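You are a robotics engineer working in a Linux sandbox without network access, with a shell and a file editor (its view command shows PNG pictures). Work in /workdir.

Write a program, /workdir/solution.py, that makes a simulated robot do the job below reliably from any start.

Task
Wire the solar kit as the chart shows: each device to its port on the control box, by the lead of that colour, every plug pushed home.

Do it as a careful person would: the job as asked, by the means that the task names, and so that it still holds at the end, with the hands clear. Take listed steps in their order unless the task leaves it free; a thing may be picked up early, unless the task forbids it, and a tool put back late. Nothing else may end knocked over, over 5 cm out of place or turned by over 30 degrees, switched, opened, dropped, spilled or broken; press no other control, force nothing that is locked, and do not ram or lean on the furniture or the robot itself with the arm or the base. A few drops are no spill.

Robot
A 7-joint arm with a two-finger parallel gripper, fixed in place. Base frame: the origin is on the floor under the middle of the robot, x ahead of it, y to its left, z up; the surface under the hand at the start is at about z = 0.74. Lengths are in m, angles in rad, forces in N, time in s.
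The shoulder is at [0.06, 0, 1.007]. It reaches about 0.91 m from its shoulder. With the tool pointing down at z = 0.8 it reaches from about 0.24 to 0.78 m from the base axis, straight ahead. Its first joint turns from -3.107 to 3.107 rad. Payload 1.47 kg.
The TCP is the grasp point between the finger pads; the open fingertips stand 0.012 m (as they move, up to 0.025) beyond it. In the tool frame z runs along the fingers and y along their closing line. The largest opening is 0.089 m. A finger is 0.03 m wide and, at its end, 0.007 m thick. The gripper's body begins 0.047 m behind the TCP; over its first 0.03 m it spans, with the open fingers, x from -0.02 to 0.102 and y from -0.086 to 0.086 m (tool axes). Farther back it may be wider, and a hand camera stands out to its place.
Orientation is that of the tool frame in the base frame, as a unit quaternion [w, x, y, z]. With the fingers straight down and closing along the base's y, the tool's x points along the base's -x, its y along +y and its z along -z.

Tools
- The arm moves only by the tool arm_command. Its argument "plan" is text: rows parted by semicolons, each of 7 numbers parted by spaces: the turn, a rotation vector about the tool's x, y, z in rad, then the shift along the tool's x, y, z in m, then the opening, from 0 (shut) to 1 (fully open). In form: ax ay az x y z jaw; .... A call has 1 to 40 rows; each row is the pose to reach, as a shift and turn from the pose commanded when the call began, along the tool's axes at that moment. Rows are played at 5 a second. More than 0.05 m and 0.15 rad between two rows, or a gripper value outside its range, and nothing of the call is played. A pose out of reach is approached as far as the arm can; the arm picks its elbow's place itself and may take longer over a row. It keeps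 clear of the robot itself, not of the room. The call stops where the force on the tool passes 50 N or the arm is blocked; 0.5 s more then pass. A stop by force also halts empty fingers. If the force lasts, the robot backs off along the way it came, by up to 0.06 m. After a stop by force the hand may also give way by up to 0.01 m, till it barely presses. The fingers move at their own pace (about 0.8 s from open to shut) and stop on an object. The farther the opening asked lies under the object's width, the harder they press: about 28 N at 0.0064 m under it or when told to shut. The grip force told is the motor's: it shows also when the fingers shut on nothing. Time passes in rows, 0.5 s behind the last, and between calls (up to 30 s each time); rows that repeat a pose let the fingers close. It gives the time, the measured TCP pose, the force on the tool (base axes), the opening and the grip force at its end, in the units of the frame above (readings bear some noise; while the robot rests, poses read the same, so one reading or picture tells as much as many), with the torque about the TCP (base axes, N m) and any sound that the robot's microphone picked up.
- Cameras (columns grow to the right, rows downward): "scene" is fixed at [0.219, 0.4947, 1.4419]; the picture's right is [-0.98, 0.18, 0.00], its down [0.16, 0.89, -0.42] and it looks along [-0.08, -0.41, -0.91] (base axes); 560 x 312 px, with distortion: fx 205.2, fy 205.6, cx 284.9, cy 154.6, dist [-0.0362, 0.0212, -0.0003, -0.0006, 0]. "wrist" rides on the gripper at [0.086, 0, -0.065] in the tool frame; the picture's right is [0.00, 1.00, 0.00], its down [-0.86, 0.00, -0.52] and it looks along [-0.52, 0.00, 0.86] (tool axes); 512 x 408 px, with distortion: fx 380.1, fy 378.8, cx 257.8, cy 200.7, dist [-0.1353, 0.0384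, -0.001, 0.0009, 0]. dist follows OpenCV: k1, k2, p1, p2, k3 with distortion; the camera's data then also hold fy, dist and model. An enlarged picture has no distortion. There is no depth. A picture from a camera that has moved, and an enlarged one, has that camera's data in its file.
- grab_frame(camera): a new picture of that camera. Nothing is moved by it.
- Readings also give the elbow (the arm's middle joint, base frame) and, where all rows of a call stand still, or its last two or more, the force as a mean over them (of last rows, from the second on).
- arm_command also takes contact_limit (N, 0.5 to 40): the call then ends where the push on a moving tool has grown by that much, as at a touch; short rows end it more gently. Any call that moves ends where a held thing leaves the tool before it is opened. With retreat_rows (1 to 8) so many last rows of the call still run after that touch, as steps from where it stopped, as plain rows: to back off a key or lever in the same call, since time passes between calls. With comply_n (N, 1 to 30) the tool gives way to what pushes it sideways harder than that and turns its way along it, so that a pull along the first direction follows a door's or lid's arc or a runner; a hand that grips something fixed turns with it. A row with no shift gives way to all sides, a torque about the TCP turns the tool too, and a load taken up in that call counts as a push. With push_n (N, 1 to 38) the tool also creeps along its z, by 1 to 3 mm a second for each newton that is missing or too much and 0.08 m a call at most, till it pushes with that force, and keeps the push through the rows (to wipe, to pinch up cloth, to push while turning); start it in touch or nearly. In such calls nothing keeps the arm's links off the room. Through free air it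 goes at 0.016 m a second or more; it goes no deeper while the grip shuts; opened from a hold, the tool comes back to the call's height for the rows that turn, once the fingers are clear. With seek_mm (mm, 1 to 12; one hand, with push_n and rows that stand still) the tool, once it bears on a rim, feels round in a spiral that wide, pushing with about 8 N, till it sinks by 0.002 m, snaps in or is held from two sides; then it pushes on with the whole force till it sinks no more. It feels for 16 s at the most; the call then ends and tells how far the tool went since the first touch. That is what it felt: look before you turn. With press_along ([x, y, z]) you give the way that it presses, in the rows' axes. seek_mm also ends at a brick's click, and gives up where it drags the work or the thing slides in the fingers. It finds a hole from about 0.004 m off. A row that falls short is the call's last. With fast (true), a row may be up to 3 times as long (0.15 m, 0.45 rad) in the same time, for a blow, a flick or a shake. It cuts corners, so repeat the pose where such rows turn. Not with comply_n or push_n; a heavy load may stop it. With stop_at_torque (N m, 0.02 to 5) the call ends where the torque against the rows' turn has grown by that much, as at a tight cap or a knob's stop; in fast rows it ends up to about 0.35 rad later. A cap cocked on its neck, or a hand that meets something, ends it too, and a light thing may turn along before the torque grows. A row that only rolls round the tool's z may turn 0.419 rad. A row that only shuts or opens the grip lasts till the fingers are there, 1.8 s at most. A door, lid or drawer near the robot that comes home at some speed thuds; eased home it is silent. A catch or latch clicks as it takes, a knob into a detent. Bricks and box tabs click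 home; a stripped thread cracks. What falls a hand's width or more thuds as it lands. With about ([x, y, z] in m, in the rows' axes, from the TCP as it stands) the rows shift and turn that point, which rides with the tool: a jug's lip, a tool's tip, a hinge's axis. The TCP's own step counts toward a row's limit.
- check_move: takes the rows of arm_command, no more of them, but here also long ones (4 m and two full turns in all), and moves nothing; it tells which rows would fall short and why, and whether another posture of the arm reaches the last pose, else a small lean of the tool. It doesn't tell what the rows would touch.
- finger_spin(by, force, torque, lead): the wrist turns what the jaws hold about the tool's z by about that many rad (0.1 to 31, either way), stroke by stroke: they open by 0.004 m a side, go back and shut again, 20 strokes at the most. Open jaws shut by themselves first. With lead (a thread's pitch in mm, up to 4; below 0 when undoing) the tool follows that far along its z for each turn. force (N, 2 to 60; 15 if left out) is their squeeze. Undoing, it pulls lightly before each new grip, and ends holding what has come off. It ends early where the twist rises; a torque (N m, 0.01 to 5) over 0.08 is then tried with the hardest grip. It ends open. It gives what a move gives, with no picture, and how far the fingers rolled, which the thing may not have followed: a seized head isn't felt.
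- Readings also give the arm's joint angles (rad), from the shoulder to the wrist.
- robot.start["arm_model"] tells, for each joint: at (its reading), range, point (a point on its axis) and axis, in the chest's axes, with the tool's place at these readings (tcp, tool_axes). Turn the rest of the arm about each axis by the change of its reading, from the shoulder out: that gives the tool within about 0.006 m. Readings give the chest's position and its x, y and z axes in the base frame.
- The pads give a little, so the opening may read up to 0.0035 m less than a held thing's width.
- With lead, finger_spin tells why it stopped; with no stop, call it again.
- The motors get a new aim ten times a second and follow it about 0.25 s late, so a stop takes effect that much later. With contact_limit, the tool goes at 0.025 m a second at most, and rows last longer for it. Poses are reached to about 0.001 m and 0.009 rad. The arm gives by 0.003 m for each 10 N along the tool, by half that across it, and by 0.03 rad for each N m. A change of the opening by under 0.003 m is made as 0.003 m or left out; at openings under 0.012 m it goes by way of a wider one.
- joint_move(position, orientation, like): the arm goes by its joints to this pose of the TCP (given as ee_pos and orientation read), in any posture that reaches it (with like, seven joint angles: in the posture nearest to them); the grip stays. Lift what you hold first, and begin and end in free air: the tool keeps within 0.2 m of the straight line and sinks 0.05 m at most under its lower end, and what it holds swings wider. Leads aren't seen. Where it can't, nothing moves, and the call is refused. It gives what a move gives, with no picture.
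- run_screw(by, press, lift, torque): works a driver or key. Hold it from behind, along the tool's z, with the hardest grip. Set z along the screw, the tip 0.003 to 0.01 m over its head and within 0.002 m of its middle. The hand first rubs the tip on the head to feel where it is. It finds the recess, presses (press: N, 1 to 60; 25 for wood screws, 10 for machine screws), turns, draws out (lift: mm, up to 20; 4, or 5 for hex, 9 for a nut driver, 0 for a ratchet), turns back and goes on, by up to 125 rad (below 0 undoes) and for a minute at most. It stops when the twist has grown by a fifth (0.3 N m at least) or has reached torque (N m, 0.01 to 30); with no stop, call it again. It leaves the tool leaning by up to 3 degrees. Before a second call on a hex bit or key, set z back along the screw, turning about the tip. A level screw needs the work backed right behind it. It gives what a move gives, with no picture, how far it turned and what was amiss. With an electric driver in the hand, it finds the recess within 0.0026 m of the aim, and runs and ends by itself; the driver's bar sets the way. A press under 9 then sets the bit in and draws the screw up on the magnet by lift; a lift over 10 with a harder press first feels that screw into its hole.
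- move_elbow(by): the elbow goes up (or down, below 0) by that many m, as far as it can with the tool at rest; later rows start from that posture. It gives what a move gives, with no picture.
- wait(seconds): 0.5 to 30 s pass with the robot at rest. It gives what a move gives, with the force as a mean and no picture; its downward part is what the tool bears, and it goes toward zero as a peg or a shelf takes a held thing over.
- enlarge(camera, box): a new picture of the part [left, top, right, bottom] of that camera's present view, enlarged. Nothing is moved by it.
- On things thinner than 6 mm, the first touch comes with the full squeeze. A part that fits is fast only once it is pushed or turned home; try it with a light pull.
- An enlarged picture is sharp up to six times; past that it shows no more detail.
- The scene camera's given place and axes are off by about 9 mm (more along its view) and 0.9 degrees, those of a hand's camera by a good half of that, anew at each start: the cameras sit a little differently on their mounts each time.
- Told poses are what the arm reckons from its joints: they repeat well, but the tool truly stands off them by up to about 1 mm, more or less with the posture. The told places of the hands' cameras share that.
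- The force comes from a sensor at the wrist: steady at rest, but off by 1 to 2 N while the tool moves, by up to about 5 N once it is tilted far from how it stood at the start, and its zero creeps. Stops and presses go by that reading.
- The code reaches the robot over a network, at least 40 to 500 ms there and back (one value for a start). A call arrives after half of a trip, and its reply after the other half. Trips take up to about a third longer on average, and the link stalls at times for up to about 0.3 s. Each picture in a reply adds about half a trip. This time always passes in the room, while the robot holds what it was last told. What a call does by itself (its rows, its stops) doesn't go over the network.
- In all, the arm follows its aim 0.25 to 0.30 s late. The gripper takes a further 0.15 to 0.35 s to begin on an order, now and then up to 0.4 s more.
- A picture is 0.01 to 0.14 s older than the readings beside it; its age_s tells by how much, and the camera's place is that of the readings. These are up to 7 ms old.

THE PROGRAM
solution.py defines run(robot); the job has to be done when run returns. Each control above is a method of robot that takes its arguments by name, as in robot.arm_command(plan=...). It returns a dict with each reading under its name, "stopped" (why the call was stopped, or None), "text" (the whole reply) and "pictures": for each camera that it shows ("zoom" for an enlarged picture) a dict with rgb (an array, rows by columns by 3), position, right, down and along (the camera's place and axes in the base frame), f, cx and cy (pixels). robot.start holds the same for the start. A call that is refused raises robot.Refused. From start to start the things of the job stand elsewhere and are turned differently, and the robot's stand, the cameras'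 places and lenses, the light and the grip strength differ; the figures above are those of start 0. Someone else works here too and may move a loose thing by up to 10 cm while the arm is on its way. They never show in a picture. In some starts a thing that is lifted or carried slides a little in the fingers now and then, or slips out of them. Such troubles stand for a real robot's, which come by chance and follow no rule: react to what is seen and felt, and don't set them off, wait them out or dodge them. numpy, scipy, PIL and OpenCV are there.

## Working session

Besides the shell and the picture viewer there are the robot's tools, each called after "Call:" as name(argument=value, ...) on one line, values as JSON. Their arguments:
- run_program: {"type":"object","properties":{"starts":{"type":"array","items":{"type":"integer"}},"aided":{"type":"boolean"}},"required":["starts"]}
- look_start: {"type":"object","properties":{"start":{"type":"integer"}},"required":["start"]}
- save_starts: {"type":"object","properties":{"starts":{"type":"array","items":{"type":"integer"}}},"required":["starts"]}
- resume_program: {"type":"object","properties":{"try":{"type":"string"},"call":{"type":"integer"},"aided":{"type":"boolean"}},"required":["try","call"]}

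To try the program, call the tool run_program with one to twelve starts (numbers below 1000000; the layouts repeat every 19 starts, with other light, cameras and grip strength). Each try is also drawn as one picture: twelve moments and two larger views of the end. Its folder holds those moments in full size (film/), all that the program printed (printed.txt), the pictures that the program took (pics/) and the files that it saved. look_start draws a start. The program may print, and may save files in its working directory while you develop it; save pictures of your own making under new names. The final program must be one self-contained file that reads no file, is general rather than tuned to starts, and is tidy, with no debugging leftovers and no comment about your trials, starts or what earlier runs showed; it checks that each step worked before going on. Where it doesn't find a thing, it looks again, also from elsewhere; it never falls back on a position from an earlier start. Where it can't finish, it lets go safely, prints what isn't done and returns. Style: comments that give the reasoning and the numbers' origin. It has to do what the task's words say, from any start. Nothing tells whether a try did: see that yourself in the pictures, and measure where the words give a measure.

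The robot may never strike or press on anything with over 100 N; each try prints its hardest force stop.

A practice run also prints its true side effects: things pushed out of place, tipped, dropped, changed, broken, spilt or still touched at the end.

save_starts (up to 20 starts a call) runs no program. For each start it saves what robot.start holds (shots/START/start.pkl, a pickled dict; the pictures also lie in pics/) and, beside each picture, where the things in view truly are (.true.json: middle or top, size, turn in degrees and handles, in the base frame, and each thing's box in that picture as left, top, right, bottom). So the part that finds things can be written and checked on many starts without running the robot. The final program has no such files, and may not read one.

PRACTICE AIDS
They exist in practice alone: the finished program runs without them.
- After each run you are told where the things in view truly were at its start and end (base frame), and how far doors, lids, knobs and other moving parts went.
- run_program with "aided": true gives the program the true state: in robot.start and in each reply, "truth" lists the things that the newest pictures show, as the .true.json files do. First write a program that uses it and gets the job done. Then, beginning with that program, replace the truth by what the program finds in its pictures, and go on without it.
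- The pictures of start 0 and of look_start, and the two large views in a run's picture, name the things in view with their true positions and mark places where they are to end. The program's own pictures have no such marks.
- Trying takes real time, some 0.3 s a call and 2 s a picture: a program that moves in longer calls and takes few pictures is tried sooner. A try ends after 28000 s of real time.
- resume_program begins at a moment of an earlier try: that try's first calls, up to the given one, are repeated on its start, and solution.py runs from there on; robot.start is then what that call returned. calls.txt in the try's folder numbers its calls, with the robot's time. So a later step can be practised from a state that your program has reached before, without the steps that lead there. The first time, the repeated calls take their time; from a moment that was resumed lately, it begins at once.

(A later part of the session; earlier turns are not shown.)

```bash
cd /workdir && wc -l src/*.py solution.py && cat src/job.py
```

```text
   231 src/arm.py
    37 src/dev.py
    58 src/head.py
   442 src/job.py
   257 src/kit.py
   268 src/plan.py
   217 src/see.py
   151 src/table.py
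  1661 solution.py
  3322 total


class Job:
    """Wires one plug after another, and maps the table anew before each, since every move shifts the cords."""

    def __init__(self, robot):
        self.arm = Arm(robot)
        self.eye = Eye(self.arm)
        self.kit = Kit(self.eye)
        self.table = None
        # Where plugs went home, from where they were expected to, in socket axes. The sag is there from the outset.
        self.aims = [UP * PIN_SAG] * 2
        self.tried = []         # (what, colour, where), so that what doesn't help isn't done over and over
        self.tip_side = 1
        self.refused = []       # (colour, where it was laid) of each plug that a port did not take

    def open_sockets(self, colour):
        return [socket for socket in self.kit.sockets if socket.colour == colour and not socket.filled]

    def map_table(self):
        """Maps the table from three places. Returns whether the box still stands where it stood."""
        kit, arm, stayed = self.kit, self.arm, True
        self.table = TableMap(kit.origin, kit.yaw, kit.is_open)
        for v in sorted((0.22, -0.03, -0.28), reverse=bool(kit.uv(arm.p)[1] > 0)):
            target = kit.point(-0.18, v)
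            # The last joint ends where the tool faces straight out; the hand stays on its present side of that.
            askew = wrap(kit.yaw - bearing(target))
            yaw = bearing(target) + (min(askew, 0.2) if arm.q[6] < 0 else max(askew, -0.2))
            if self.eye.go(target, tool(yaw, -0.25), 0.44, 0.12) or self.eye.go(target, tool(yaw), 0.4, 0.3):
                arm.grip(FULL_OPENING)
                picture = self.eye.look()
                hidden = self.eye.fingers(picture)
                self.table.paste(picture, hidden)
                stayed &= kit.box_stayed(picture, hidden)
        return stayed

    def fit_plug(self, colour, pose, spread, rear_only=False):
        middle, axes = pose(np.zeros(len(spread)))
        picture = self.eye.zoom(middle + block((-0.034, 0.028), (-0.02, 0.02), (-0.012, 0.012)) @ axes.T)
        x, mismatch = fit_plug(picture, colour, self.table.wood, pose, np.array(spread), rear_only)
        log('    fit', x, 'mismatch %.2f' % mismatch, 'call', _CALLS[0])
        return x, mismatch

    # Taking, carrying and laying down.

    def lower(self, hold):
        """Puts the fingertips down. Returns how far above the table they were stopped."""
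        self.arm.move([hold.raised(0.03), hold.raised(hold.tips + 0.016)], jaw=hold.jaw)
        self.arm.move([hold.raised(hold.tips or -0.003)], step=0.003, contact_limit=3)
        height = self.arm.p[2] - hold.p[2]
        log('    lowered %.4f' % height, np.round(self.arm.force, 1))
        if self.arm.reply['stopped']:
            self.arm.shift(UP * 0.0004)
        return height

    def holds(self, width):
        return abs(self.arm.opening - width) < 0.0025 and self.arm.opening > 0.002

    def let_go(self, jaw):
        self.arm.grip(jaw)
        self.arm.shift(UP * 0.07)

    def take(self, hold):
        """Shuts the fingers only if they got all the way down, and keeps only what has the right width."""
        if self.lower(hold) < hold.tips + 0.0025 + 0.002 * (hold.tips > 0):
            self.arm.grip(0)
            log('    opening %.4f' % self.arm.opening)
            if self.holds(hold.width):
                return True
            if hold.width == plug_width(USB_LEAD) and self.arm.opening > 0.009:
                self.tip_over(hold)
        self.let_go(hold.jaw)
        return False

    def tip_over(self, hold):
        """Lays a USB plug flat that stands on its narrow side: one finger pushes its upper edge over, rising with it.

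        The cord's twist may put it back, so the next time it goes the other way.
        """
        arm, jaw, self.tip_side = self.arm, 0.045, -self.tip_side
        for side in (self.tip_side, -self.tip_side):
            across = hold.R[:, 1] * side
            way = [(hold.p + UP * up + across * by, hold.R) for by, up in ((0, 0.005), (0.016, 0.005), (0.036, 0.015))]
            if arm.clearance(way, jaw) > 0.002:
                log('NOTE tip')
                arm.grip(hold.jaw)
                arm.move(way[:1], jaw=jaw)
                arm.move(way[:1] + way, step=0.005, contact_limit=5)
                return arm.shift(UP * 0.02)

    def carry(self, way):
        """Gently, so that a cord that is caught stops the hand before it pulls a plug out, which takes 5 N or more."""
        arm, rows = self.arm, between(self.arm.p, self.arm.R, way, 0.035)
        for _ in range(4):
            zero = arm.force
            if arm.play(rows, contact_limit=5):
                return True
            # A plug that only jerked past another cord leaves no force behind.
            if arm.opening < 0.002 or np.linalg.norm(arm.force - zero) > 3.5:
                break
            nearest = np.argmin([np.linalg.norm(p - arm.p) + 0.1 * np.linalg.norm(turn_of(R.T @ arm.R)) for p, R in rows])
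            rows = between(arm.p, arm.R, rows[min(nearest + 1, len(rows) - 1):], 0.036, 0.135)
        return False

    def bring(self, way, rest):
        """Carries the lead along the way. After a hoist it hangs free: the rest needs no feeling, and if a joint
        runs out up there, the arm may take another posture."""
        arm = self.arm
        if not self.carry(way[1:]) and (arm.reply['stopped'] or not rest):
            return False
        if not rest:
            return True
        if not arm.move(rest[:3]) and (arm.reply['stopped'] or not arm.reach(*rest[2], rest[3:])):
            return False
        arm.robot.wait(seconds=1.5)         # till it has stopped swinging
        return arm.move(rest[3:])

    def lay_down(self, hold, p, R):
        """Lays what the hand still holds on the table at p; if the cord holds it back, where it gets to."""
        arm, p = self.arm, at_level(p, hold.p[2] + hold.tips)
        if self.holds(hold.width):
            over, low = (at_level(p, np.clip(arm.p[2], p[2] + 0.03, TABLE + 0.3)), R), (p + UP * 0.012, R)
            if not self.carry([over, low]) and not arm.reply['stopped'] and arm.reach(*over, [low]):
                self.carry([low])
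            arm.move([(at_level(arm.p, p[2] + 0.001), arm.R)], step=0.004, contact_limit=3)
        self.let_go(hold.jaw + 0.004)

    def lay_elsewhere(self, hold, way, rest=()):
        self.arm.grip(hold.jaw)
        if self.arm.reach(*hold.raised(0.08), [*way, *rest]) and self.take(hold):
            arrived = self.bring(way if rest else way[:-1], rest)
            self.lay_down(hold, *((rest or way)[-1] if arrived else way[0]))

    def rake(self, hold, pull):
        arm = self.arm
        arm.grip(0)
        if arm.reach(hold.p + UP * 0.08 + pull / 2, hold.R, [hold.raised(0), (hold.p + pull, hold.R)]):
            if self.lower(hold) < 0.006:
                arm.shift(pull, step=0.01, contact_limit=10)
                arm.shift(UP * 0.004 - unit(pull) * 0.006)
            arm.shift(UP * 0.08 + pull / 3)

    # Plugging in.

    def plug_in(self, plug, socket, way, rest=()):
        arm, colour = self.arm, plug.colour
        hold = firm_hold(colour, plug.middle, plug.yaw)
        arm.grip(hold.jaw)
        if not arm.reach(*hold.raised(0.08), [*way, *rest, home_pose(socket)]):
            return
        # A last close look, since the lead may have been moved meanwhile.
        x, mismatch = self.fit_plug(colour, lambda x: (plug.middle + (x[0], x[1], 0), turn(UP * (plug.yaw + x[2]))),
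                                    (0.006, 0.006, 0.2))
        hold = firm_hold(colour, plug.middle + (x[0], x[1], 0), plug.yaw + x[2])
        if mismatch > 0.45 or self.kit.gap(hand_points(hold.p, hold.R, hold.jaw)) < 0.001 or not self.take(hold):
            return
        # The plug sits that much lower in the fingers as they stood higher than the table allows.
        low = np.clip(arm.p[2] - hold.p[2], 0, 0.002)
        if not self.bring(way, rest):
            return self.lay_down(hold, hold.p, hold.R)
        self.sight_socket(socket, (rest[2] if rest else way[0])[0])
        probe(self, 'brought', colour)
        result = 'missed'
        for step in SEARCH[:len(SEARCH) if self.sits_straight(colour) else 1]:
            if result == 'missed' and self.holds(hold.width):
                result = self.insert(socket, np.mean(self.aims, 0) + np.r_[0, step] * SEARCH_STEP, low)
        if result in ('home', 'half in'):
            socket.filled, socket.home = True, result == 'home'
            arm.grip(hold.jaw)
            return self.leave(socket) if socket.home else self.press_home(socket)
        back = arm.p - heading(socket.yaw) * 0.01
        self.carry([(back, arm.R), (back - heading(socket.yaw) * 0.02 + UP * 0.03, arm.R)])
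        self.lay_down(hold, back - heading(socket.yaw) * 0.06, arm.R)
        if socket in self.kit.ports:
            self.refused.append((colour, arm.p))
            self.kit.find_box(bearing(self.kit.box))

    def sits_straight(self, colour):
        """Whether the plug still sits in the fingers as the firm hold takes it."""
        middle = UP * (TABLE + plug_height(colour) / 2)
        hold = firm_hold(colour, middle, 0.0)
        axes = self.arm.R @ hold.R.T
        middle = self.arm.p + axes @ (middle - hold.p)
        x, mismatch = self.fit_plug(colour, lambda x: (middle + axes @ (x[0], 0, x[1]), axes @ turn((0, x[2], 0))),
                                    (0.003, 0.003, 0.15))
        log('    inhand %.1f %.1f %.2f mis %.2f' % (x[0] * 1e3, x[1] * 1e3, x[2], mismatch))
        return True

    def sight_socket(self, socket, came_from):
        """Looks past the fingers at the socket, first from the side that the cord trails to.

        If cords hide it from both sides, the place found before stands, and the push will tell.
        """
        (home, R), left = home_pose(socket), left_of(socket.yaw)
        first = 1 if (came_from - home) @ left > 0 else -1
        for side in (first, -first):
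            p = home - heading(socket.yaw) * 0.035 + left * side * 0.035 + UP * 0.06
            if self.arm.clearance([(self.arm.p, self.arm.R), (p, R)], self.arm.opening) > 0.002 and self.carry([(p, R)]):
                spot = self.kit.measure(socket, (0.014, 0.01), 0.6)
                if spot:
                    return self.kit.correct(socket, spot.place())
        log('DOUBT', socket.name)

    def push(self, start, R, inward, depth, most, port, wiggles=WIGGLES):
        """Pushes along a line from start, step by step: 'home' at the snap, 'missed', or 'stuck' in the hole.

        The arm gives by about 0.5 mm for each newton and sags as it does, so each step aims anew at the line, a
        little above it, and the line follows the push of the hole's chamfer. A pin that jams is rocked about its
        tip. At a port the pin also bears down: each newton of that lets the box stand 0.8 N more before it slides.
        """
        arm, snaps, axes = self.arm, self.arm.snaps, turn(UP * bearing(inward))
        tip, tilts = axes @ (0.032, 0, -0.022), itertools.cycle(wiggles)    # the pin's tip from the TCP
        touch, before, tilt, stalls = None, -1.0, np.eye(3), 0
        arm.play([(start, R)] * 2)
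        zero = arm.force
        for _ in range(45):
            force = arm.force - zero
            push, gone = -force @ inward, (arm.p + arm.R @ R.T @ tip - tip - start) @ inward
            log('      ', np.round((arm.p + arm.R @ R.T @ tip - tip - start) @ axes * 1e3, 1), np.round(force @ axes, 1), np.round(turn_of(tilt) @ axes, 2)[1:])
            if arm.snaps > snaps:
                return 'home'
            if touch is None and push > 2:
                touch, start = gone, start + UP * 0.0004
            # On the flat face, 10 N take the hand less than 1.5 mm further.
            inside = touch is not None and gone - touch > 0.0015
            limit = most if inside else 10
            across = force + push * inward - UP * np.clip(push - 7, 0, 12) * (port and inside)
            stalls += push > limit - 1.5
            # If the hand gets well past the pin's length, the box is sliding, or the plug in the fingers.
            if (stalls > (11 if inside else 3) or np.linalg.norm(across) > 11
                    or gone > (depth + 0.004 if touch is None else touch + PIN + 0.002)):
                break
            if touch is not None:
                start = start + np.clip(across * 0.00015, -0.0005, 0.0005)
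            if push > 7 and gone - before < 0.0006:
                tilt = turn(axes @ next(tilts))
            before, step = gone, np.clip((limit - push) * 0.0004, -0.001, 0.0018)
            arm.play([(start + inward * (gone + step) + tip - tilt @ tip, tilt @ R)] * 2)
        return 'stuck' if inside else 'missed'

    def insert(self, socket, aim, low):
        """One try at a socket: 'home' or 'half in', or, with the pin drawn back again, 'missed' or 'too stiff'."""
        arm, (home, R), inward, axes = self.arm, home_pose(socket), heading(socket.yaw), turn(UP * socket.yaw)
        home, port = home + UP * low, socket in self.kit.ports
        start = home + axes @ aim - inward * (PIN + 0.006)
        if np.linalg.norm(arm.p - start) > 0.02:
            # From above, between the plugs beside it.
            before = start - inward * 0.003
            if not arm.move([(before + UP * 0.03, R), (before, R)], contact_limit=6):
                return 'missed'
        arm.move([(start, R)])
        zero = arm.force
        result = self.push(start, R, inward, PIN + 0.006, GRIP_HOLDS, port)
        log('    insert', result, 'end', np.round((arm.p - home) @ axes * 1e3, 1), 'aim', aim, 'call', _CALLS[0])
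        probe(self, 'pushed', socket.colour)
        if result == 'home':
            self.aims.append((arm.p - home) @ axes * (0, 1, 1))
        # The push is taken off first, so that the hand doesn't jump when it lets go.
        arm.shift(inward * min((arm.force - zero) @ inward, 0) * 0.0004)
        if result == 'home' or result == 'stuck' and not port:
            return 'home' if result == 'home' else 'half in'
        for _ in range(14):
            gone = (arm.p - start) @ inward
            log('      out', np.round((arm.p - start) @ axes * 1e3, 1), np.round((arm.force - zero) @ axes, 1)) if result == 'stuck' else None
            if gone < 0.002 and (arm.force - zero) @ inward < 3:
                return 'missed' if result == 'missed' else 'too stiff'
            arm.play([(start + inward * (gone - 0.003), R)] * 2)
        arm.shift(inward * (arm.force - zero) @ inward * 0.0004)
        return 'half in'

    def press_home(self, socket):
        """Takes the plug by its strain relief and pushes on its shoulders, where the fingers can't slip."""
        arm, (home, R), inward = self.arm, home_pose(socket), heading(socket.yaw)
        # The fingers' front corners, 24 mm ahead of the shoulders in the firm hold, get behind them. A plug that is
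        # half in droops by up to 9 mm there, so they go that low, and lift it by half of it.
        start = home + turn(UP * socket.yaw) @ np.mean(self.aims, 0) - inward * (0.022 + PIN) - UP * 0.011
        arm.grip(plug_width(socket.colour) + 0.008)
        if ((np.linalg.norm(arm.p - home) < 0.02 or arm.reach(start + UP * 0.07, R, [(start, R), (home, R)]))
                and arm.move([(start + UP * 0.008, R), (start, R)], step=0.006, contact_limit=8)):
            arm.grip(0)
            zero = arm.force
            result = self.push(start + UP * 0.004, R, inward, PIN + 0.003, 36, socket in self.kit.ports, [(0, 0, 0)])
            log('    insert pressed-' + result, 'opening %.4f' % arm.opening, 'call', _CALLS[0])
            socket.home = result == 'home'
            arm.shift(inward * min((arm.force - zero) @ inward, 0) * 0.0004)
            arm.grip(plug_width(socket.colour) + 0.008)
        self.leave(socket)

    def leave(self, socket):
        arm, inward = self.arm, heading(socket.yaw)
        arm.move([(arm.p + UP * 0.02 - inward * 0.006, arm.R), (arm.p + UP * 0.06 - inward * 0.025, arm.R)])

    def stands_out(self, socket):
        """How far the plug in this socket is from home, as the present view shows it; None if none shows."""
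        inward, axes = heading(socket.yaw), turn(UP * socket.yaw)
        x, mismatch = self.fit_plug(socket.colour, lambda x: (socket.place - inward * HALF_BODY + axes @ (-x[0], x[1], 0), axes),
                                    (0.005, 0.003), rear_only=True)
        return x[0] if mismatch < 0.6 else None

    def inspect(self):
        """Looks at every plug that is in, and presses those that may not be home. True if nothing was amiss."""
        kit, outs = self.kit, {}
        self.arm.grip(0.03)
        for socket in sorted((socket for socket in kit.sockets if socket.filled), key=lambda socket: kit.uv(socket.place)[1]):
            if self.eye.go(socket.place, tool(socket.yaw, 0.2), 0.2) or self.eye.go(socket.place, tool(socket.yaw, 0.3), 0.26):
                out = self.stands_out(socket)
                log('check', socket.name, out)
                if out is not None:
                    outs[socket] = out
                elif kit.measure(socket, (0.008, 0.006), 0.7):
                    socket.filled = socket.home = False
        # The box creeps by a few millimetres as it is pushed, so its plugs are measured against each other.
        row = np.median([out for socket, out in outs.items() if socket in kit.ports and socket.home] or [0])
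        for socket, out in outs.items():
            out -= row * (socket in kit.ports)
            socket.home = out < (0.004 if socket.home else 0.0015)
        amiss = [socket for socket in kit.sockets if not socket.home]
        for socket in amiss:
            if socket.filled:
                log('NOTE press', socket.name)
                self.press_home(socket)
        return not amiss

    # Choosing what to do next.

    def options(self, plan, plug):
        """What can be done with this plug: (cost, what, how often at one place, planning, action).

        A lead's first plug goes to the box. One of the two may be stiffer than the box can stand without sliding;
        if that shows, the other is still free to take its place, and the devices stand firm against either.
        """
        sockets = self.open_sockets(plug.colour)
        near, far = range(6, min(len(plug.cord) - 4, 13), 2), range(14, len(plug.cord) - 4, 3)

        def direct():
            if len(sockets) == 1:
                way = plan.way_to(plug, sockets[0])
                return way and (plug, sockets[0], way)
            way = plan.hoist_to(plug, *sockets)
            return way and (plug, sockets[0], *way)

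        def move(holds):
            return plan.move_plug(plug, holds, sockets) if len(sockets) == 1 else plan.lay_out(plug, holds)

        def cord(points):
            return plan.cord_holds(plug.colour, plug.cord, points, plug)

        if plug.score > 0:
            if plan.lies_free(plug):
                yield 0.0, 'plug in', 2, direct, self.plug_in
            if not plan.crossed(plug):
                yield 0.14, 'move by body', 1, lambda: move(plan.body_holds(plug)), self.lay_elsewhere
            yield 0.15, 'move by cord', 1, lambda: move(cord(near)), self.lay_elsewhere
            if not plan.fits(firm_hold(plug.colour, plug.middle, plug.yaw)):
                yield 0.16, 'rake', 2, lambda: plan.rake(plug), self.rake
            yield 0.5, 'move by body', 1, lambda: move(plan.body_holds(plug)), self.lay_elsewhere
        yield 0.9, 'drag', 2, lambda: plan.drag_cord(plug.colour, plug.cord, cord(far)), self.lay_elsewhere

    def loose_plugs(self, colour):
        """The lead's free plugs. Where none shows, the ends of its cord stand for them."""
        kit, sockets = self.kit, [socket for socket in self.kit.sockets if socket.colour == colour]
        if any(socket.place is None for socket in sockets):
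            return []

        def loose(plug):
            return not any(socket.filled and np.linalg.norm(plug.middle - socket.place) < 0.07
                           and (plug.score == 0 or abs(wrap(plug.yaw - socket.yaw)) < 0.6) for socket in sockets)

        plugs = [plug for plug in self.table.plugs(colour) if loose(plug) and kit.gap(plug.middle + UP * 0.025) > 0.003]
        return plugs[:len(self.open_sockets(colour))] or list(filter(loose, self.table.cord_ends(colour)))

    def step(self):
        """Does one thing towards the job. False if there was nothing that could be done."""
        plan, options, seen = Planner(self.kit, self.table), [], []
        for colour in TINTS:
            wanted = len(self.open_sockets(colour))
            plugs = self.loose_plugs(colour) if wanted else []
            log('  ', colour, wanted, [(*np.round(self.kit.uv(p.middle), 3).tolist(), round(float(wrap(p.yaw - self.kit.yaw)), 1), round(float(p.score), 2)) for p in plugs]) if wanted else None
            seen += plugs
            distances = [-self.kit.uv(plug.middle)[0] for plug in plugs]
            refused = [place for name, place in self.refused if name == colour and wanted == 2][-1:]
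            # A loose lead that lies across this one would be hoisted with it, and one that leans on its device is in the way.
            others = {other for plug in plugs for other in self.table.covers(plug)}.union(
                *(self.table.before(socket) for socket in self.open_sockets(colour) if plugs))
            hindered = any(self.open_sockets(other) for other in others - {colour})
            log('      hindered by', others) if hindered else None
            for plug, distance in zip(plugs, distances):
                # A lead that is begun is finished. Then come those near the kit, which later loops would cover,
                # each by its outer plug, which has the more room, unless that is the one that the port did not take.
                rank = (min(distances) - 0.6 * (wanted == 1) - 0.4 * len(refused) + 0.3 * hindered
                        + 0.03 * (distance < max(distances))
                        + 0.7 * any(np.linalg.norm((plug.middle - place)[:2]) < 0.06 for place in refused))
                options += [(rank + cost, plug, *rest) for cost, *rest in self.options(plan, plug)]
        dump_map(self, seen)
        for _, plug, what, most, planning, action in sorted(options, key=lambda option: option[0]):
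            often = sum((w, c) == (what, plug.colour) and np.linalg.norm(p - plug.middle) < 0.015 for w, c, p in self.tried)
            found = often < most and planning()
            if found:
                log('>>', what, plug.colour, np.array(self.kit.uv(plug.middle)), found[1].name if what == 'plug in' else '', 't', self.arm.reply['t'], 'call', _CALLS[0], 'real %.0f' % (time.time() - _T0))
                self.tried.append((what, plug.colour, plug.middle))
                action(*found)
                return True
        return False

    def work(self):
        """Ten rounds are the least; the rest is for plugs that have to be freed first, and for mishaps."""
        kit, setbacks = self.kit, 0
        if not kit.survey():
            return
        for _ in range(36):
            if setbacks == 3:
                break
            if all(socket.filled for socket in kit.sockets):
                if self.inspect():
                    return
                setbacks += 1
            elif not self.map_table():
                log('BOX MOVED')
                kit.find_box(bearing(kit.box))
            elif not self.step():
                # Nothing could be done. New pictures may show more, and what failed once may work the next time.
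                setbacks, self.tried = setbacks + 1, []
                log('NOTE idle')
                kit.find_missing()
        self.inspect()


def run(robot):
    robot = counted(robot)
    job = Job(robot)
    arm = job.arm
    try:
        job.work()
    except robot.Refused as refusal:
        print('Stopped, since the robot refused a move:', refusal)
        arm.grip(min(arm.opening + 0.008, FULL_OPENING))
    arm.move([(arm.p + UP * 0.05, arm.R), (aloft(arm.p), arm.R)])
    for socket in job.kit.sockets:
        if not socket.home:
            print('Not done: the %s lead is not %s the %s.' % (socket.colour, 'pushed home in' if socket.filled else 'in', socket.name))
    log('END', [socket.name for socket in job.kit.sockets if not socket.home], 'real %.0f' % (time.time() - _T0))
    log('TIMES', {k: (v[0], round(v[1])) for k, v in _TIMES.items()})
```

```bash
cd /workdir && cat src/head.py src/dev.py src/arm.py src/see.py
```

```text
"""Wires the solar kit: five leads, ten plugs, seen with the hand camera alone once the control box is found."""
import itertools
from dataclasses import dataclass, field, replace

import cv2
import numpy as np
from scipy.ndimage import map_coordinates
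from scipy.optimize import least_squares, minimize
from scipy.spatial.transform import Rotation

# The chart, in the order of the box's ports from left to right: lead colour, port, device.
CHART = (('yellow', 'SOLAR', 'solar panel'), ('red', 'LAMP 1', 'round lamp'), ('blue', 'LAMP 2', 'tube lamp'),
         ('green', 'FAN', 'desk fan'), ('white', 'USB', 'radio'))
USB_LEAD = 'white'

# The kit's measures (m), taken from enlarged pictures.
TABLE = 0.74
BOX = (0.11, 0.21, 0.105)           # depth, width, height
PORT_PITCH = 0.038
SOCKET_LEVEL = TABLE + 0.035        # the same on the box and on the devices
DEVICE_TOP = 1.0                    # the solar panel's upper edge, with a margin
BOX_BAY = 0.125                     # the lamps' feet leave this much room on either side of the row's middle
TABLE_FRONT, TABLE_RIGHT, TABLE_LEFT = -0.33, -0.47, 0.42     # the table's edges from the middle of the row
HALF_BODY = 0.014                   # a plug's body is 28 mm long
PIN = 0.009
CORD = 0.004
LEAD_LENGTH = 0.47                  # from body to body

# log(red / green) and log(blue / green) of each lead, less those of the wood: this cancels the colour cast.
TINTS = {'yellow': (0.04, -0.98), 'red': (0.82, 0.07), 'blue': (-0.66, 0.82), 'green': (-0.83, -0.24),
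         'white': (-0.14, 0.26)}

# The hand.
FULL_OPENING = 0.089
TIP = 0.025                         # nearly shut fingers end this far beyond the TCP
LEAN = 0.3                          # fingers forward by this much keep the hand off the lamps
GRIP_BACK = 0.012                   # the TCP stands this far behind the middle of a plug's body
CARRY = TABLE + 0.125               # the TCP's height on the way to a socket
HOIST = TABLE + 0.55                # the TCP's height at which a lead held by one plug hangs clear of the table
LEAST_ROOM = 0.04                   # rad that a planned way has to leave to every joint's limit
MAST = np.array([-0.10, 0.18])      # the pole on the robot's stand, which the elbow has to avoid

# Plugging in.
GRIP_HOLDS = 27                     # N; beyond this the fingers slide along the plug
WIGGLES = ((0, 0.05, 0), (0, 0, 0.04), (0, -0.05, 0), (0, 0, -0.04))    # about as much play as a pin has in its hole
PIN_SAG = 0.0012                    # the pin hangs this much under where the hand's readings put it
SEARCH_STEP = 0.0012                # a pin finds its hole from about half of this off
SEARCH = ((0, 0), (0, 1), (0, -1), (1, 0), (-1, 0), (1, 1), (-1, 1), (1, -1), (-1, -1), (0, 2), (2, 0.5), (-2, 0.5))

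UP = np.array([0.0, 0.0, 1.0])


def plug_width(colour):
    return 0.017 if colour == USB_LEAD else 0.013


def plug_height(colour):
    return 0.011 if colour == USB_LEAD else 0.013
import pickle, time
np.set_printoptions(precision=4,suppress=True,linewidth=170)
_LOG=[]
def log(*a,**k):
    if not _LOG: _LOG.append(open('log.txt','w'))
    print(*a,file=_LOG[0],flush=True)
_T0=time.time(); _CALLS=[0]; _TIMES={}
class counted:
    def __init__(s,r): s._r=r
    def __getattr__(s,k):
        v=getattr(s._r,k)
        if k in('start','Refused'): return v
        def f(**a):
            _CALLS[0]+=1; t=time.time(); T=_TIMES.setdefault(k+('+cl' if 'contact_limit' in a else ''),[0,0])
            try: r=v(**a)
            finally: T[0]+=1; T[1]+=time.time()-t
            if 'heard' in r['text']: log('      HEARD',r['text'].split('heard')[1].split('\n')[0],_CALLS[0])
            return r
        return f
def dump_map(job,ranked):
    M=job.table; COL={'yellow':(255,220,0),'red':(255,40,40),'blue':(60,100,255),'green':(0,220,60),'white':(255,255,255)}
    im=np.clip(sum(M.layers[k][...,None]*np.array(COL[k]) for k in COL)*0.8+40*~np.isfinite(M.range)[...,None],0,255).astype(np.uint8)
    px=lambda P:tuple(int(x) for x in ((P-M.corner)@M.axes.T/M.STEP)[::-1])
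    for p in ranked: cv2.arrowedLine(im,px(p.middle),px(p.middle+heading(p.yaw)*0.035),(255,0,255),2)
    cv2.imwrite('map_%03d.png'%_CALLS[0],im[::-1,::-1,::-1])
    k=job.kit; pickle.dump(dict(layers={c:cv2.imencode('.png',np.uint8(v*255))[1] for c,v in M.layers.items()},wood=M.wood,origin=k.origin,yaw=k.yaw,box=k.box,box_yaw=k.box_yaw,mount=job.eye.mount,q=job.arm.q,tried=job.tried,
        sockets=[(s.place,s.yaw,s.filled) for s in k.sockets],start={a:job.arm.robot.start[a] for a in ('arm_model','chest position','chest axes','ee_pos','orientation','joint angles','opening')}),open('state_%03d.pkl'%_CALLS[0],'wb'))
def peek(job,name):
    pic=job.arm.robot.enlarge(camera='scene',box=[300,60,560,260])['pictures']['zoom']['rgb']; cv2.imwrite('peek_%03d_%s.png'%(_CALLS[0],name),pic[:,:,::-1])
def probe(job,name,colour):
    if 'truth' not in job.arm.robot.start: return
    r=job.arm.robot.grab_frame(camera='wrist'); a=job.arm
    T=[t for t in r.get('truth',[]) if t['name']==colour+' plug']
    if not T: return
    t=min(T,key=lambda t:np.linalg.norm(t['centre']-a.p)); h=firm_hold(colour,np.array([0,0,TABLE+plug_height(colour)/2]),0.0)
    nominal=a.p+a.R@h.R.T@(np.array([0,0,TABLE+plug_height(colour)/2])-h.p); yaw=bearing(-a.R[:,0])
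    log('    PROBE',name,np.round((t['centre']-nominal)@turn(UP*yaw)*1e3,1),'yaw',round((t['yaw']-np.degrees(yaw))%180-90),'tilt',t['tilt'],'z',t['foot_top_z'])


def unit(v):
    v = np.asarray(v, float)
    return v / np.linalg.norm(v, axis=-1, keepdims=True)


def heading(yaw):
    return np.array([np.cos(yaw), np.sin(yaw), 0.0])


def left_of(yaw):
    return heading(yaw + np.pi / 2)


def bearing(v):
    return np.arctan2(v[..., 1], v[..., 0])


def at_level(p, z):
    return np.array([p[0], p[1], z])


def wrap(a):
    return (a + np.pi) % (2 * np.pi) - np.pi


def turn(rotvec):
    return Rotation.from_rotvec(rotvec).as_matrix()


def turn_of(R):
    return Rotation.from_matrix(R).as_rotvec()


def from_quat(q):
    return Rotation.from_quat([q[1], q[2], q[3], q[0]]).as_matrix()


def tool(yaw, lean=0.0, roll=0.0):
    return Rotation.from_euler('ZXY', [yaw, roll, -lean]).as_matrix() @ np.diag([-1.0, 1.0, -1.0])


class Kinematics:
    def __init__(self, start):
        m = start['arm_model']
        chest, axes = np.array(start['chest position']), np.array(start['chest axes']).T
        self.at, self.limits = np.array(m['at']), np.array(m['range'])
        self.points = np.array(m['point']) @ axes.T + chest
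        self.axes = unit(np.array(m['axis']) @ axes.T)
        self.tcp = axes @ m['tcp'] + chest
        self.tool = Rotation.from_matrix(axes @ np.array(m['tool_axes']).T).as_matrix()
        self.cross = np.array([np.cross(np.eye(3), a) for a in self.axes])

    def chain(self, Q):
        n = len(Q)
        R, t = np.tile(np.eye(3), (n, 1, 1)), np.zeros((n, 3))
        points, axes = np.empty((n, 7, 3)), np.empty((n, 7, 3))
        for i, K in enumerate(self.cross):
            points[:, i], axes[:, i] = R @ self.points[i] + t, R @ self.axes[i]
            a = (Q[:, i] - self.at[i])[:, None, None]
            R = R @ (np.eye(3) + np.sin(a) * K + (1 - np.cos(a)) * (K @ K))
            t = points[:, i] - R @ self.points[i]
        p = R @ self.tcp + t
        J = np.concatenate([np.cross(axes, p[:, None] - points), axes], 2).transpose(0, 2, 1)
        return p, R @ self.tool, J, points

    def track(self, Q, p, R, steps):
        for k in range(steps + 1):
            now, Rn, J, points = self.chain(Q)
            e = np.c_[p - now, turn_of(R @ Rn.transpose(0, 2, 1))]
            if k == steps:
                return Q, np.abs(e).max(1) < 2e-3, points
            Jt = J.transpose(0, 2, 1)
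            d = (Jt @ np.linalg.solve(J @ Jt + 2e-5 * np.eye(6), e[..., None]))[..., 0]
            Q = Q + d / np.maximum(1, np.abs(d).max(1, keepdims=True) / 0.4)

    def room(self, Q, points):
        joints = np.minimum(Q - self.limits[:, 0], self.limits[:, 1] - Q).min(1)
        elbow = points[:, 3]
        mast = np.linalg.norm(elbow[:, :2] - MAST, axis=1)
        return np.minimum.reduce([joints, (elbow[:, 2] - 1.06) * 4, (mast - 0.13) * 6, (Q[:, 3] - 0.55),
                                  np.full(len(Q), 0.4)])

    def postures(self, p, R):
        az = np.arctan2(p[1], p[0] - 0.06)
        seeds = np.array([[az + a, b, -a, 2.2, 0, 0.7, 0] for a in np.arange(-1.75, 1.8, 0.35)
                          for b in (-0.9, -0.5, -0.2, 0.2, 0.5, 0.9)])
        seeds[:, 6] = wrap(az - np.arctan2(R[1, 0], R[0, 0]))
        Q, ok, _ = self.track(seeds, p, R, 25)
        Q = Q[ok]
        if not len(Q):
            return Q
        null = np.linalg.svd(self.chain(Q)[2])[2][:, -1]
        Q = np.vstack([Q + s * null for s in (-0.4, -0.2, 0, 0.2, 0.4)])
        Q, ok, points = self.track(Q, p, R, 4)
        Q[:, ::2] = wrap(Q[:, ::2])
        # Postures with the shoulder or the wrist turned backwards add nothing, and the way to them leads round the back.
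        plain = (np.abs(Q[:, 0] - az) < 2) & (np.abs(Q[:, 0]) < 2.6) & (np.abs(Q[:, 0] + Q[:, 2] - az) < 1.7) & (np.abs(Q[:, 4]) < 1.9)
        Q = Q[ok & plain & (self.room(Q, points) > 0.02)]
        return Q[np.unique(np.round(Q / 0.15), axis=0, return_index=True)[1]]

    def follow(self, Q, poses):
        room = np.full(len(Q), np.inf)
        for p, R in poses:
            Q, ok, points = self.track(Q, p, R, 2)
            room = np.minimum(room, np.where(ok, self.room(Q, points), -1))
        return Q, room


def between(p, R, way, step=0.04, swing=0.13):
    out = []
    for p1, R1 in way:
        rv = turn_of(R.T @ R1)
        n = max(1, int(np.ceil(max(np.linalg.norm(p1 - p) / step, np.linalg.norm(rv) / swing))))
        out += [(p + (p1 - p) * k / n, R @ turn(rv * k / n)) for k in range(1, n + 1)]
        p, R = p1, R1
    return out


def hand_points(p, R, jaw):
    """Corners of the hand's outline: fingertips, finger roots, knuckles, body, camera and the block opposite it."""
    parts = [((-0.015, 0.015), jaw / 2 + 0.007, (0.025,)), ((-0.016, 0.016), jaw / 2 + 0.014, (0.013,)),
             ((-0.007, 0.007), jaw / 2 + 0.051, (-0.043,)), ((-0.02, 0.033), 0.051, (-0.047,)),
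             ((-0.037, 0.037), 0.047, (-0.15,)), ((0.085, 0.112), 0.013, (-0.065, -0.095)),
             ((-0.056,), 0.02, (-0.079, -0.117))]
    return np.vstack([block(x, (-y, y), z) for x, y, z in parts]) @ R.T + p


class Arm:
    """Moves in the base frame. p and R are the tool's place and axes as last measured."""

    def __init__(self, robot):
        self.robot, self.kin, self.snaps = robot, Kinematics(robot.start), 0
        self.note(robot.start)
        self.jaw = min(self.opening, FULL_OPENING)
        self.gap = lambda points: points[:, 2].min() - DEVICE_TOP

    def note(self, reply):
        self.reply = reply
        self.p, self.R = np.array(reply['ee_pos']), from_quat(reply['orientation'])
        self.q, self.opening = np.array(reply['joint angles']), reply['opening']
        self.force = np.array(reply['ft_force'])
        self.snaps += 'snap' in reply['text']

    def play(self, poses, jaw=None, **options):
        """Plays poses as rows. True if the last one was reached with no stop."""
        self.jaw = self.jaw if jaw is None else jaw
        while poses:
            part, poses = poses[:40], poses[40:]
            rows = [(*turn_of(self.R.T @ R), *self.R.T @ (p - self.p), self.jaw / FULL_OPENING) for p, R in part]
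            self.note(self.robot.arm_command(plan='; '.join(' '.join('%.5f' % v for v in row) for row in rows), **options))
            if self.reply['stopped'] or np.linalg.norm(self.p - part[-1][0]) > 0.015:
                log('      stop:', str(self.reply['stopped'])[:70], self.p - part[-1][0], np.round(self.reply['ft_force'], 1))
                return False
        return True

    def move(self, way, jaw=None, step=0.035, **options):
        return self.play(between(self.p, self.R, way, step), jaw, **options)

    def shift(self, by, **options):
        return self.move([(self.p + by, self.R)], **options)

    def grip(self, jaw):
        if abs(jaw - self.jaw) > 0.001:
            self.play([(self.p, self.R)], jaw)

    def jump(self, p, R, q):
        x, y, z, w = Rotation.from_matrix(R).as_quat()
        try:
            self.note(self.robot.joint_move(position=[float(v) for v in p], like=[float(v) for v in q],
                                            orientation=[float(v) for v in (w, x, y, z)]))
        except self.robot.Refused:
            log('      REFUSED', p, q, self.q)
            return False
        return np.linalg.norm(self.p - p) < 0.01

    def posture(self, p, R, then=()):
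        """(joint angles, room) of the posture at p, R from which the way `then` can be followed."""
        Q = self.kin.postures(p, R)
        if not len(Q):
            return None, -1.0
        room = self.kin.follow(Q, [(p, R)] + between(p, R, then))[1]
        k = np.argmax(np.minimum(room, 0.22) * 12 - np.abs(Q - self.q).max(1) * 0.3 - 10 * (room < LEAST_ROOM))
        return Q[k], room[k]

    def can_follow(self, way):
        return self.posture(*way[0], way[1:])[1] >= LEAST_ROOM

    def clearance(self, way, jaw):
        """The hand's least distance from all that stands on the table, along a way."""
        return min(self.gap(hand_points(p, R, jaw)) for p, R in [way[0]] + between(*way[0], way[1:], 0.015))

    def path_is_free(self, q0, q1, margin=0.03):
        """Whether the hand keeps its distance while the joints go evenly from one posture to another."""
        p, R, _, _ = self.kin.chain(np.linspace(q0, q1, 25))
        points = [hand_points(*pose, self.jaw) for pose in zip(p, R)]
        gaps = np.array([min(self.gap(hand), hand[:, 2].min() - TABLE - 0.02) for hand in points])
        return gaps.min() > min(margin, gaps[0] - 0.004, gaps[-1] - 0.004)

    def stopovers(self, p, R, q):
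        """(p, R, posture) in the open, from which the last bit to the posture q at p, R is short and free."""
        for part in (0.3, 0.6, 1.0):
            over = p + (aloft(p) - p) * part
            Q, ok, points = self.kin.track(q[None], over, R, 8)
            if ok[0] and self.kin.room(Q, points)[0] > 0.02 and np.abs(Q[0] - q).max() < 1.2:
                yield over, R, Q[0]
        for axes in (R, tool(bearing(-R[:, 0]))):
            for via in sorted(self.kin.postures(aloft(p), axes), key=lambda via: np.abs(via - q).max())[:9:3]:
                yield aloft(p), axes, via

    def reach(self, p, R, then=()):
        """Takes the hand to p, R by its joints, by way of the open air if need be."""
        q = self.posture(p, R, then)[0]
        if q is None:
            return False
        for again in (False, True):
            if again:
                self.move([(aloft(self.p), self.R)])
            if self.path_is_free(self.q, q) and self.jump(p, R, q):
                return True
            for over, axes, via in self.stopovers(p, R, q):
                if (self.path_is_free(self.q, via) and self.path_is_free(via, q, 0.008)
                        and self.jump(over, axes, via) and self.jump(p, R, q)):
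                    return True
        log('      NOREACH', p)
        return False


def aloft(p):
    return np.r_[unit(p[:2]) * np.clip(np.hypot(*p[:2]), 0.36, 0.45), max(p[2], 1.1)]


class Picture:
    """A picture with its camera; mount is the camera's shift and turn from where it is told to be."""

    def __init__(self, data, mount=np.zeros(6)):
        self.data, self.rgb = data, data['rgb']
        self.height, self.width = self.rgb.shape[:2]
        told = Rotation.from_matrix(np.array([data['right'], data['down'], data['along']]).T).as_matrix()
        self.c, self.R = data['position'] + told @ mount[:3], told @ turn(mount[3:])
        self.K = np.array([[data['f'], 0, data['cx']], [0, data.get('fy', data['f']), data['cy']], [0, 0, 1.0]])
        self.dist = np.array(data.get('dist', np.zeros(5)), float)

    def rays(self, pixels):
        flat = cv2.undistortPoints(np.array(pixels, float).reshape(-1, 1, 2), self.K, self.dist).reshape(-1, 2)
        return unit(np.c_[flat, np.ones(len(flat))] @ self.R.T)

    def on_level(self, pixels, z):
        rays = self.rays(pixels)
        return self.c + rays * ((z - self.c[2]) / rays[:, 2:])

    def pixels(self, points):
        local = (np.asarray(points) - self.c) @ self.R
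        x, y = (np.clip(local[..., k] / np.maximum(local[..., 2], 1e-3), -2, 2) for k in (0, 1))
        k1, k2, p1, p2, k3 = self.dist
        r2 = x * x + y * y
        radial = 1 + r2 * (k1 + r2 * (k2 + r2 * k3))
        u = x * radial + 2 * p1 * x * y + p2 * (r2 + 2 * x * x)
        v = y * radial + 2 * p2 * x * y + p1 * (r2 + 2 * y * y)
        return np.stack([self.K[0, 0] * u + self.K[0, 2], self.K[1, 1] * v + self.K[1, 2]], -1)

    def sample(self, points, hidden=None):
        """The colours at a grid of points, and which of them show in the picture."""
        uv = self.pixels(points).astype(np.float32)
        inside = (uv > 0).all(-1) & (uv < (self.width - 1, self.height - 1)).all(-1)
        if hidden is not None:
            inside &= cv2.remap(hidden, uv[..., 0], uv[..., 1], cv2.INTER_NEAREST) == 0
        return cv2.remap(self.rgb, uv[..., 0], uv[..., 1], cv2.INTER_CUBIC).astype(np.float32), inside


def blurred(image, across, down=0):
    return cv2.GaussianBlur(image, (0, 0), sigmaX=across, sigmaY=down)


def hull(pixels):
    return cv2.convexHull(np.asarray(pixels, np.float32))[:, 0]


def block(x, y, z):
    return np.array(list(itertools.product(x, y, z)), float)


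def is_orange(rgb):
    hue, saturation, value = cv2.split(cv2.cvtColor(rgb.astype(np.float32), cv2.COLOR_RGB2HSV))
    return (hue > 17) & (hue < 31.5) & (saturation > 0.64) & (value > 45)


def find_box(picture):
    """(overlap, middle of the port face, heading into that face) of the best orange box outline."""
    orange = is_orange(blurred(picture.rgb, 0.7)).astype(np.uint8)
    count, labels, stats, _ = cv2.connectedComponentsWithStats(cv2.morphologyEx(orange, cv2.MORPH_OPEN, np.ones((2, 2))))
    corners = block((-BOX[0] / 2, BOX[0] / 2), (-BOX[1] / 2, BOX[1] / 2), (TABLE, TABLE + BOX[2]))
    best = (0.0, None, None)
    for k in 1 + np.argsort(-stats[1:, cv2.CC_STAT_AREA])[:5]:
        seen = hull(np.argwhere(labels == k)[:, ::-1])
        middle = picture.on_level(seen.mean(0), TABLE + BOX[2] / 2)[0]
        if stats[k, cv2.CC_STAT_AREA] < 100 or not 0.3 < np.hypot(*middle[:2]) < 1.0:
            continue

        def miss(x):
            model = hull(picture.pixels(corners @ turn(UP * x[2]).T + (x[0], x[1], 0)))
            both = cv2.intersectConvexConvex(model, seen)[0]
            return 1 - both / (cv2.contourArea(model) + cv2.contourArea(seen) - both)

        facing = np.arctan2(middle[1], middle[0])
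        for yaw in facing + np.array([-0.5, 0, 0.5]):
            x = np.array([*middle[:2], yaw])
            fit = minimize(miss, x, method='Nelder-Mead', options=dict(
                initial_simplex=[x, *(x + np.diag([0.02, 0.02, 0.2]))], xatol=5e-4, fatol=1e-3))
            if 1 - fit.fun > best[0] and abs(fit.x[2] - facing) < 1.1:
                best = (1 - fit.fun, np.array([*fit.x[:2], SOCKET_LEVEL]) - heading(fit.x[2]) * BOX[0] / 2, fit.x[2])
    return best


def ruler(half, step):
    return np.arange(-int(half / step), int(half / step) + 1) * step


@dataclass
class Spot:
    """Something that looks like a socket in a picture."""
    score: float
    picture: Picture
    pixel: np.ndarray
    usb: bool
    ground: np.ndarray          # the colour of the face around it
    shade: float                # the face's brightness over that of the rim, which is the same grey on all sockets

    def place(self, level=SOCKET_LEVEL):
        return self.picture.on_level(self.pixel, level)[0]

    def kind(self):
        """What the face around the socket looks like."""
        redness = np.log((self.ground[0] + 1) / (self.ground[1] + 1))
        if self.usb:
            return 'brown' if redness > 0.3 and self.shade < 0.8 else None
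        return 'teal' if redness < -0.22 else None if redness > 0.35 else 'dark' if self.shade < 0.47 else 'pale'


def socket_spots(picture, middle, yaw, usb, reach):
    """Places that look like a socket on the upright face through `middle`, within reach (sideways, up) of it.

    Each patch of the face is explained as an even ground, a hole and a rim; the score is the share of the
    patch's contrast that hole and rim account for. The best comes first.
    """
    pixel = np.linalg.norm(middle - picture.c) / picture.K[0, 0]
    step = np.clip(pixel * 0.7, 0.0002, 0.0005)
    x, y = np.meshgrid(ruler(0.0105 if usb else 0.007, step), ruler(0.007, step))
    edge = np.maximum(np.abs(x) - 0.00655, np.abs(y) - 0.0028) if usb else np.hypot(x, y) - 0.00325
    # Seen from above, the face is foreshortened, so it is more blurred up and down than sideways.
    blur = pixel / step * np.array([1, 1 / np.hypot(*unit(middle - picture.c)[:2])])
    hole, outer = (blurred(np.clip((d - edge) / step + 0.5, 0, 1), *blur) for d in (0, 0.00065))
    window = edge < 0.0037
    basis, upper = np.linalg.qr(np.stack([np.ones_like(x), hole, outer - hole], -1)[window])
    a, b = np.meshgrid(ruler(reach[0] + x.max(), step), ruler(reach[1] + y.max(), step))
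    grid = middle + a[..., None] * left_of(yaw) + b[..., None] * UP
    rgb, inside = picture.sample(grid)
    grey = blurred(rgb.mean(2), *0.8 * blur).astype(float)

    def swept(image, weights):
        kernel = np.zeros(x.shape)
        kernel[window] = weights
        return cv2.filter2D(image, -1, kernel)

    parts = np.stack([swept(grey, column) for column in basis.T], -1)
    contrast = swept(grey ** 2, 1) - parts[..., 0] ** 2
    ground, dark, rim = np.moveaxis(parts @ np.linalg.inv(upper).T, -1, 0)
    score = (parts[..., 1:] ** 2).sum(-1) / (contrast + window.sum() * 0.5)
    peak = (score == cv2.dilate(score, np.ones(x.shape))) & (swept(inside.astype(float), 1) > window.sum() - 1)
    peak &= (np.abs(a) <= reach[0]) & (np.abs(b) <= reach[1]) & (dark < 0.5 * np.maximum(rim, 0)) & (rim > dark) & (score > 0.25)
    spots = []
    for i, j in np.argwhere(peak):
        near = score[i - 1:i + 2, j - 1:j + 2]
        dx, dy = ((s[0] - s[2]) / (2 * (s[0] - 2 * s[1] + s[2]) - 1e-12) for s in (near[1], near[:, 1]))
        place = grid[i, j] + (dx * left_of(yaw) + dy * UP) * step
        patch = cv2.getRectSubPix(rgb, x.shape[::-1], (int(j), int(i)))
        spots.append(Spot(score[i, j], picture, picture.pixels(place), usb, np.median(patch[edge > 0.0015], 0),
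                          ground[i, j] / max(ground[i, j] + rim[i, j], 1)))
    return sorted(spots, key=lambda spot: -spot.score)


def tint(rgb):
    logs = np.log(np.maximum(rgb, 0) + 4)
    return logs[..., ::2] - logs[..., 1:2], logs.mean(-1)


def share(chroma, light, colour):
    """From 0 to 1: how much of each pixel is this lead. Chroma and light are given relative to the wood."""
    size = np.hypot(*TINTS[colour])
    a, b = np.float32(TINTS[colour] / size)
    along, across = chroma[..., 0] * a + chroma[..., 1] * b, np.abs(chroma[..., 0] * b - chroma[..., 1] * a)
    part = np.clip((along / size - 0.2) / 0.5, 0, 1) * np.clip((0.17 + 0.3 * along - across) / 0.1, 0, 1)
    if colour == 'white':
        return part * np.clip((light - 0.05) / 0.3, 0, 1) * (along < 2 * size)
    return part * np.clip((light + 1.7) / 0.3, 0, 1)


def plug_shape(colour):
    """A plug's body and its strain relief as two convex point sets; x runs towards the pin."""
    def ring(x, radius):
        angles = np.linspace(0, 2 * np.pi, 20, endpoint=False)
        return np.c_[np.full(20, x), radius * np.cos(angles), radius * np.sin(angles)]

    y, z = plug_width(colour) / 2, plug_height(colour) / 2
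    body = (block((-HALF_BODY, HALF_BODY), (-y, y), (-z, z)) if colour == USB_LEAD
            else np.vstack([ring(-HALF_BODY, y), ring(HALF_BODY, y)]))
    shell = [block((HALF_BODY, HALF_BODY + PIN), (-0.006, 0.006), (-0.0022, 0.0022))] * (colour == USB_LEAD)
    return [body, np.vstack([ring(-HALF_BODY, 0.004), ring(-HALF_BODY - 0.01, 0.003)]), *shell]


def fit_plug(picture, colour, wood, pose, spread, rear_only=False):
    """Fits a plug's outline to a close picture. pose(x) gives its middle and axes, spread how far x may stray from 0.

    Returns x and the share of the outline's area that disagrees with the picture.
    """
    shape = plug_shape(colour)

    def depth(parts, x, pixels):
        middle, axes = pose(x)
        depths = []
        for part in parts:
            corners = hull(picture.pixels(middle + part @ axes.T)).astype(float)
            inward = unit(np.roll(corners, -1, 0) - corners)[:, ::-1] * (-1, 1)
            depths.append((pixels @ inward.T - (corners * inward).sum(1)).min(1))
        return np.max(depths, 0)

    x = np.zeros(len(spread))
    millimetre = 0.001 * picture.K[0, 0] / np.linalg.norm(pose(x)[0] - picture.c)
    chroma, light = tint(cv2.GaussianBlur(picture.rgb.astype(np.float32), (0, 0), 1.2))
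    # Between the fingers or under the hand, a white plug is only about as bright as the open wood.
    seen = share(chroma - wood[:2], light - wood[2] + (0.9 if colour == 'white' else 0.5), colour)
    stride = max(1, int(millimetre / 3))
    grid = np.mgrid[:picture.width:stride, :picture.height:stride].reshape(2, -1).T
    cord = block((-HALF_BODY - 0.008, -0.05), (-0.005, 0.005), (-0.008, 0.004))
    left_out = (cord, block((0.008, 0.04), (-0.02, 0.02), (0, 0.007))) if rear_only else (cord,)
    for band, blur in ((5, 0.8), (2, 0.2)):
        pixels = grid[(depth(shape, x, grid) > -band * millimetre) & (depth(left_out, x, grid) < 0)]
        if len(pixels) < 50:
            return x, 1.0
        wanted = cv2.GaussianBlur(seen, (0, 0), blur * millimetre)[pixels[:, 1], pixels[:, 0]]

        def drawn(x):
            return 0.5 + 0.5 * np.tanh(depth(shape, x, pixels) / (1.4 * blur * millimetre))

        x = least_squares(lambda x: np.r_[(drawn(x) - wanted) * 4 * stride / millimetre, x / spread], x,
                          x_scale=spread, ftol=1e-3, max_nfev=12).x
    return x, np.abs(drawn(x) - wanted).sum() / max(drawn(x).sum(), 1)
```

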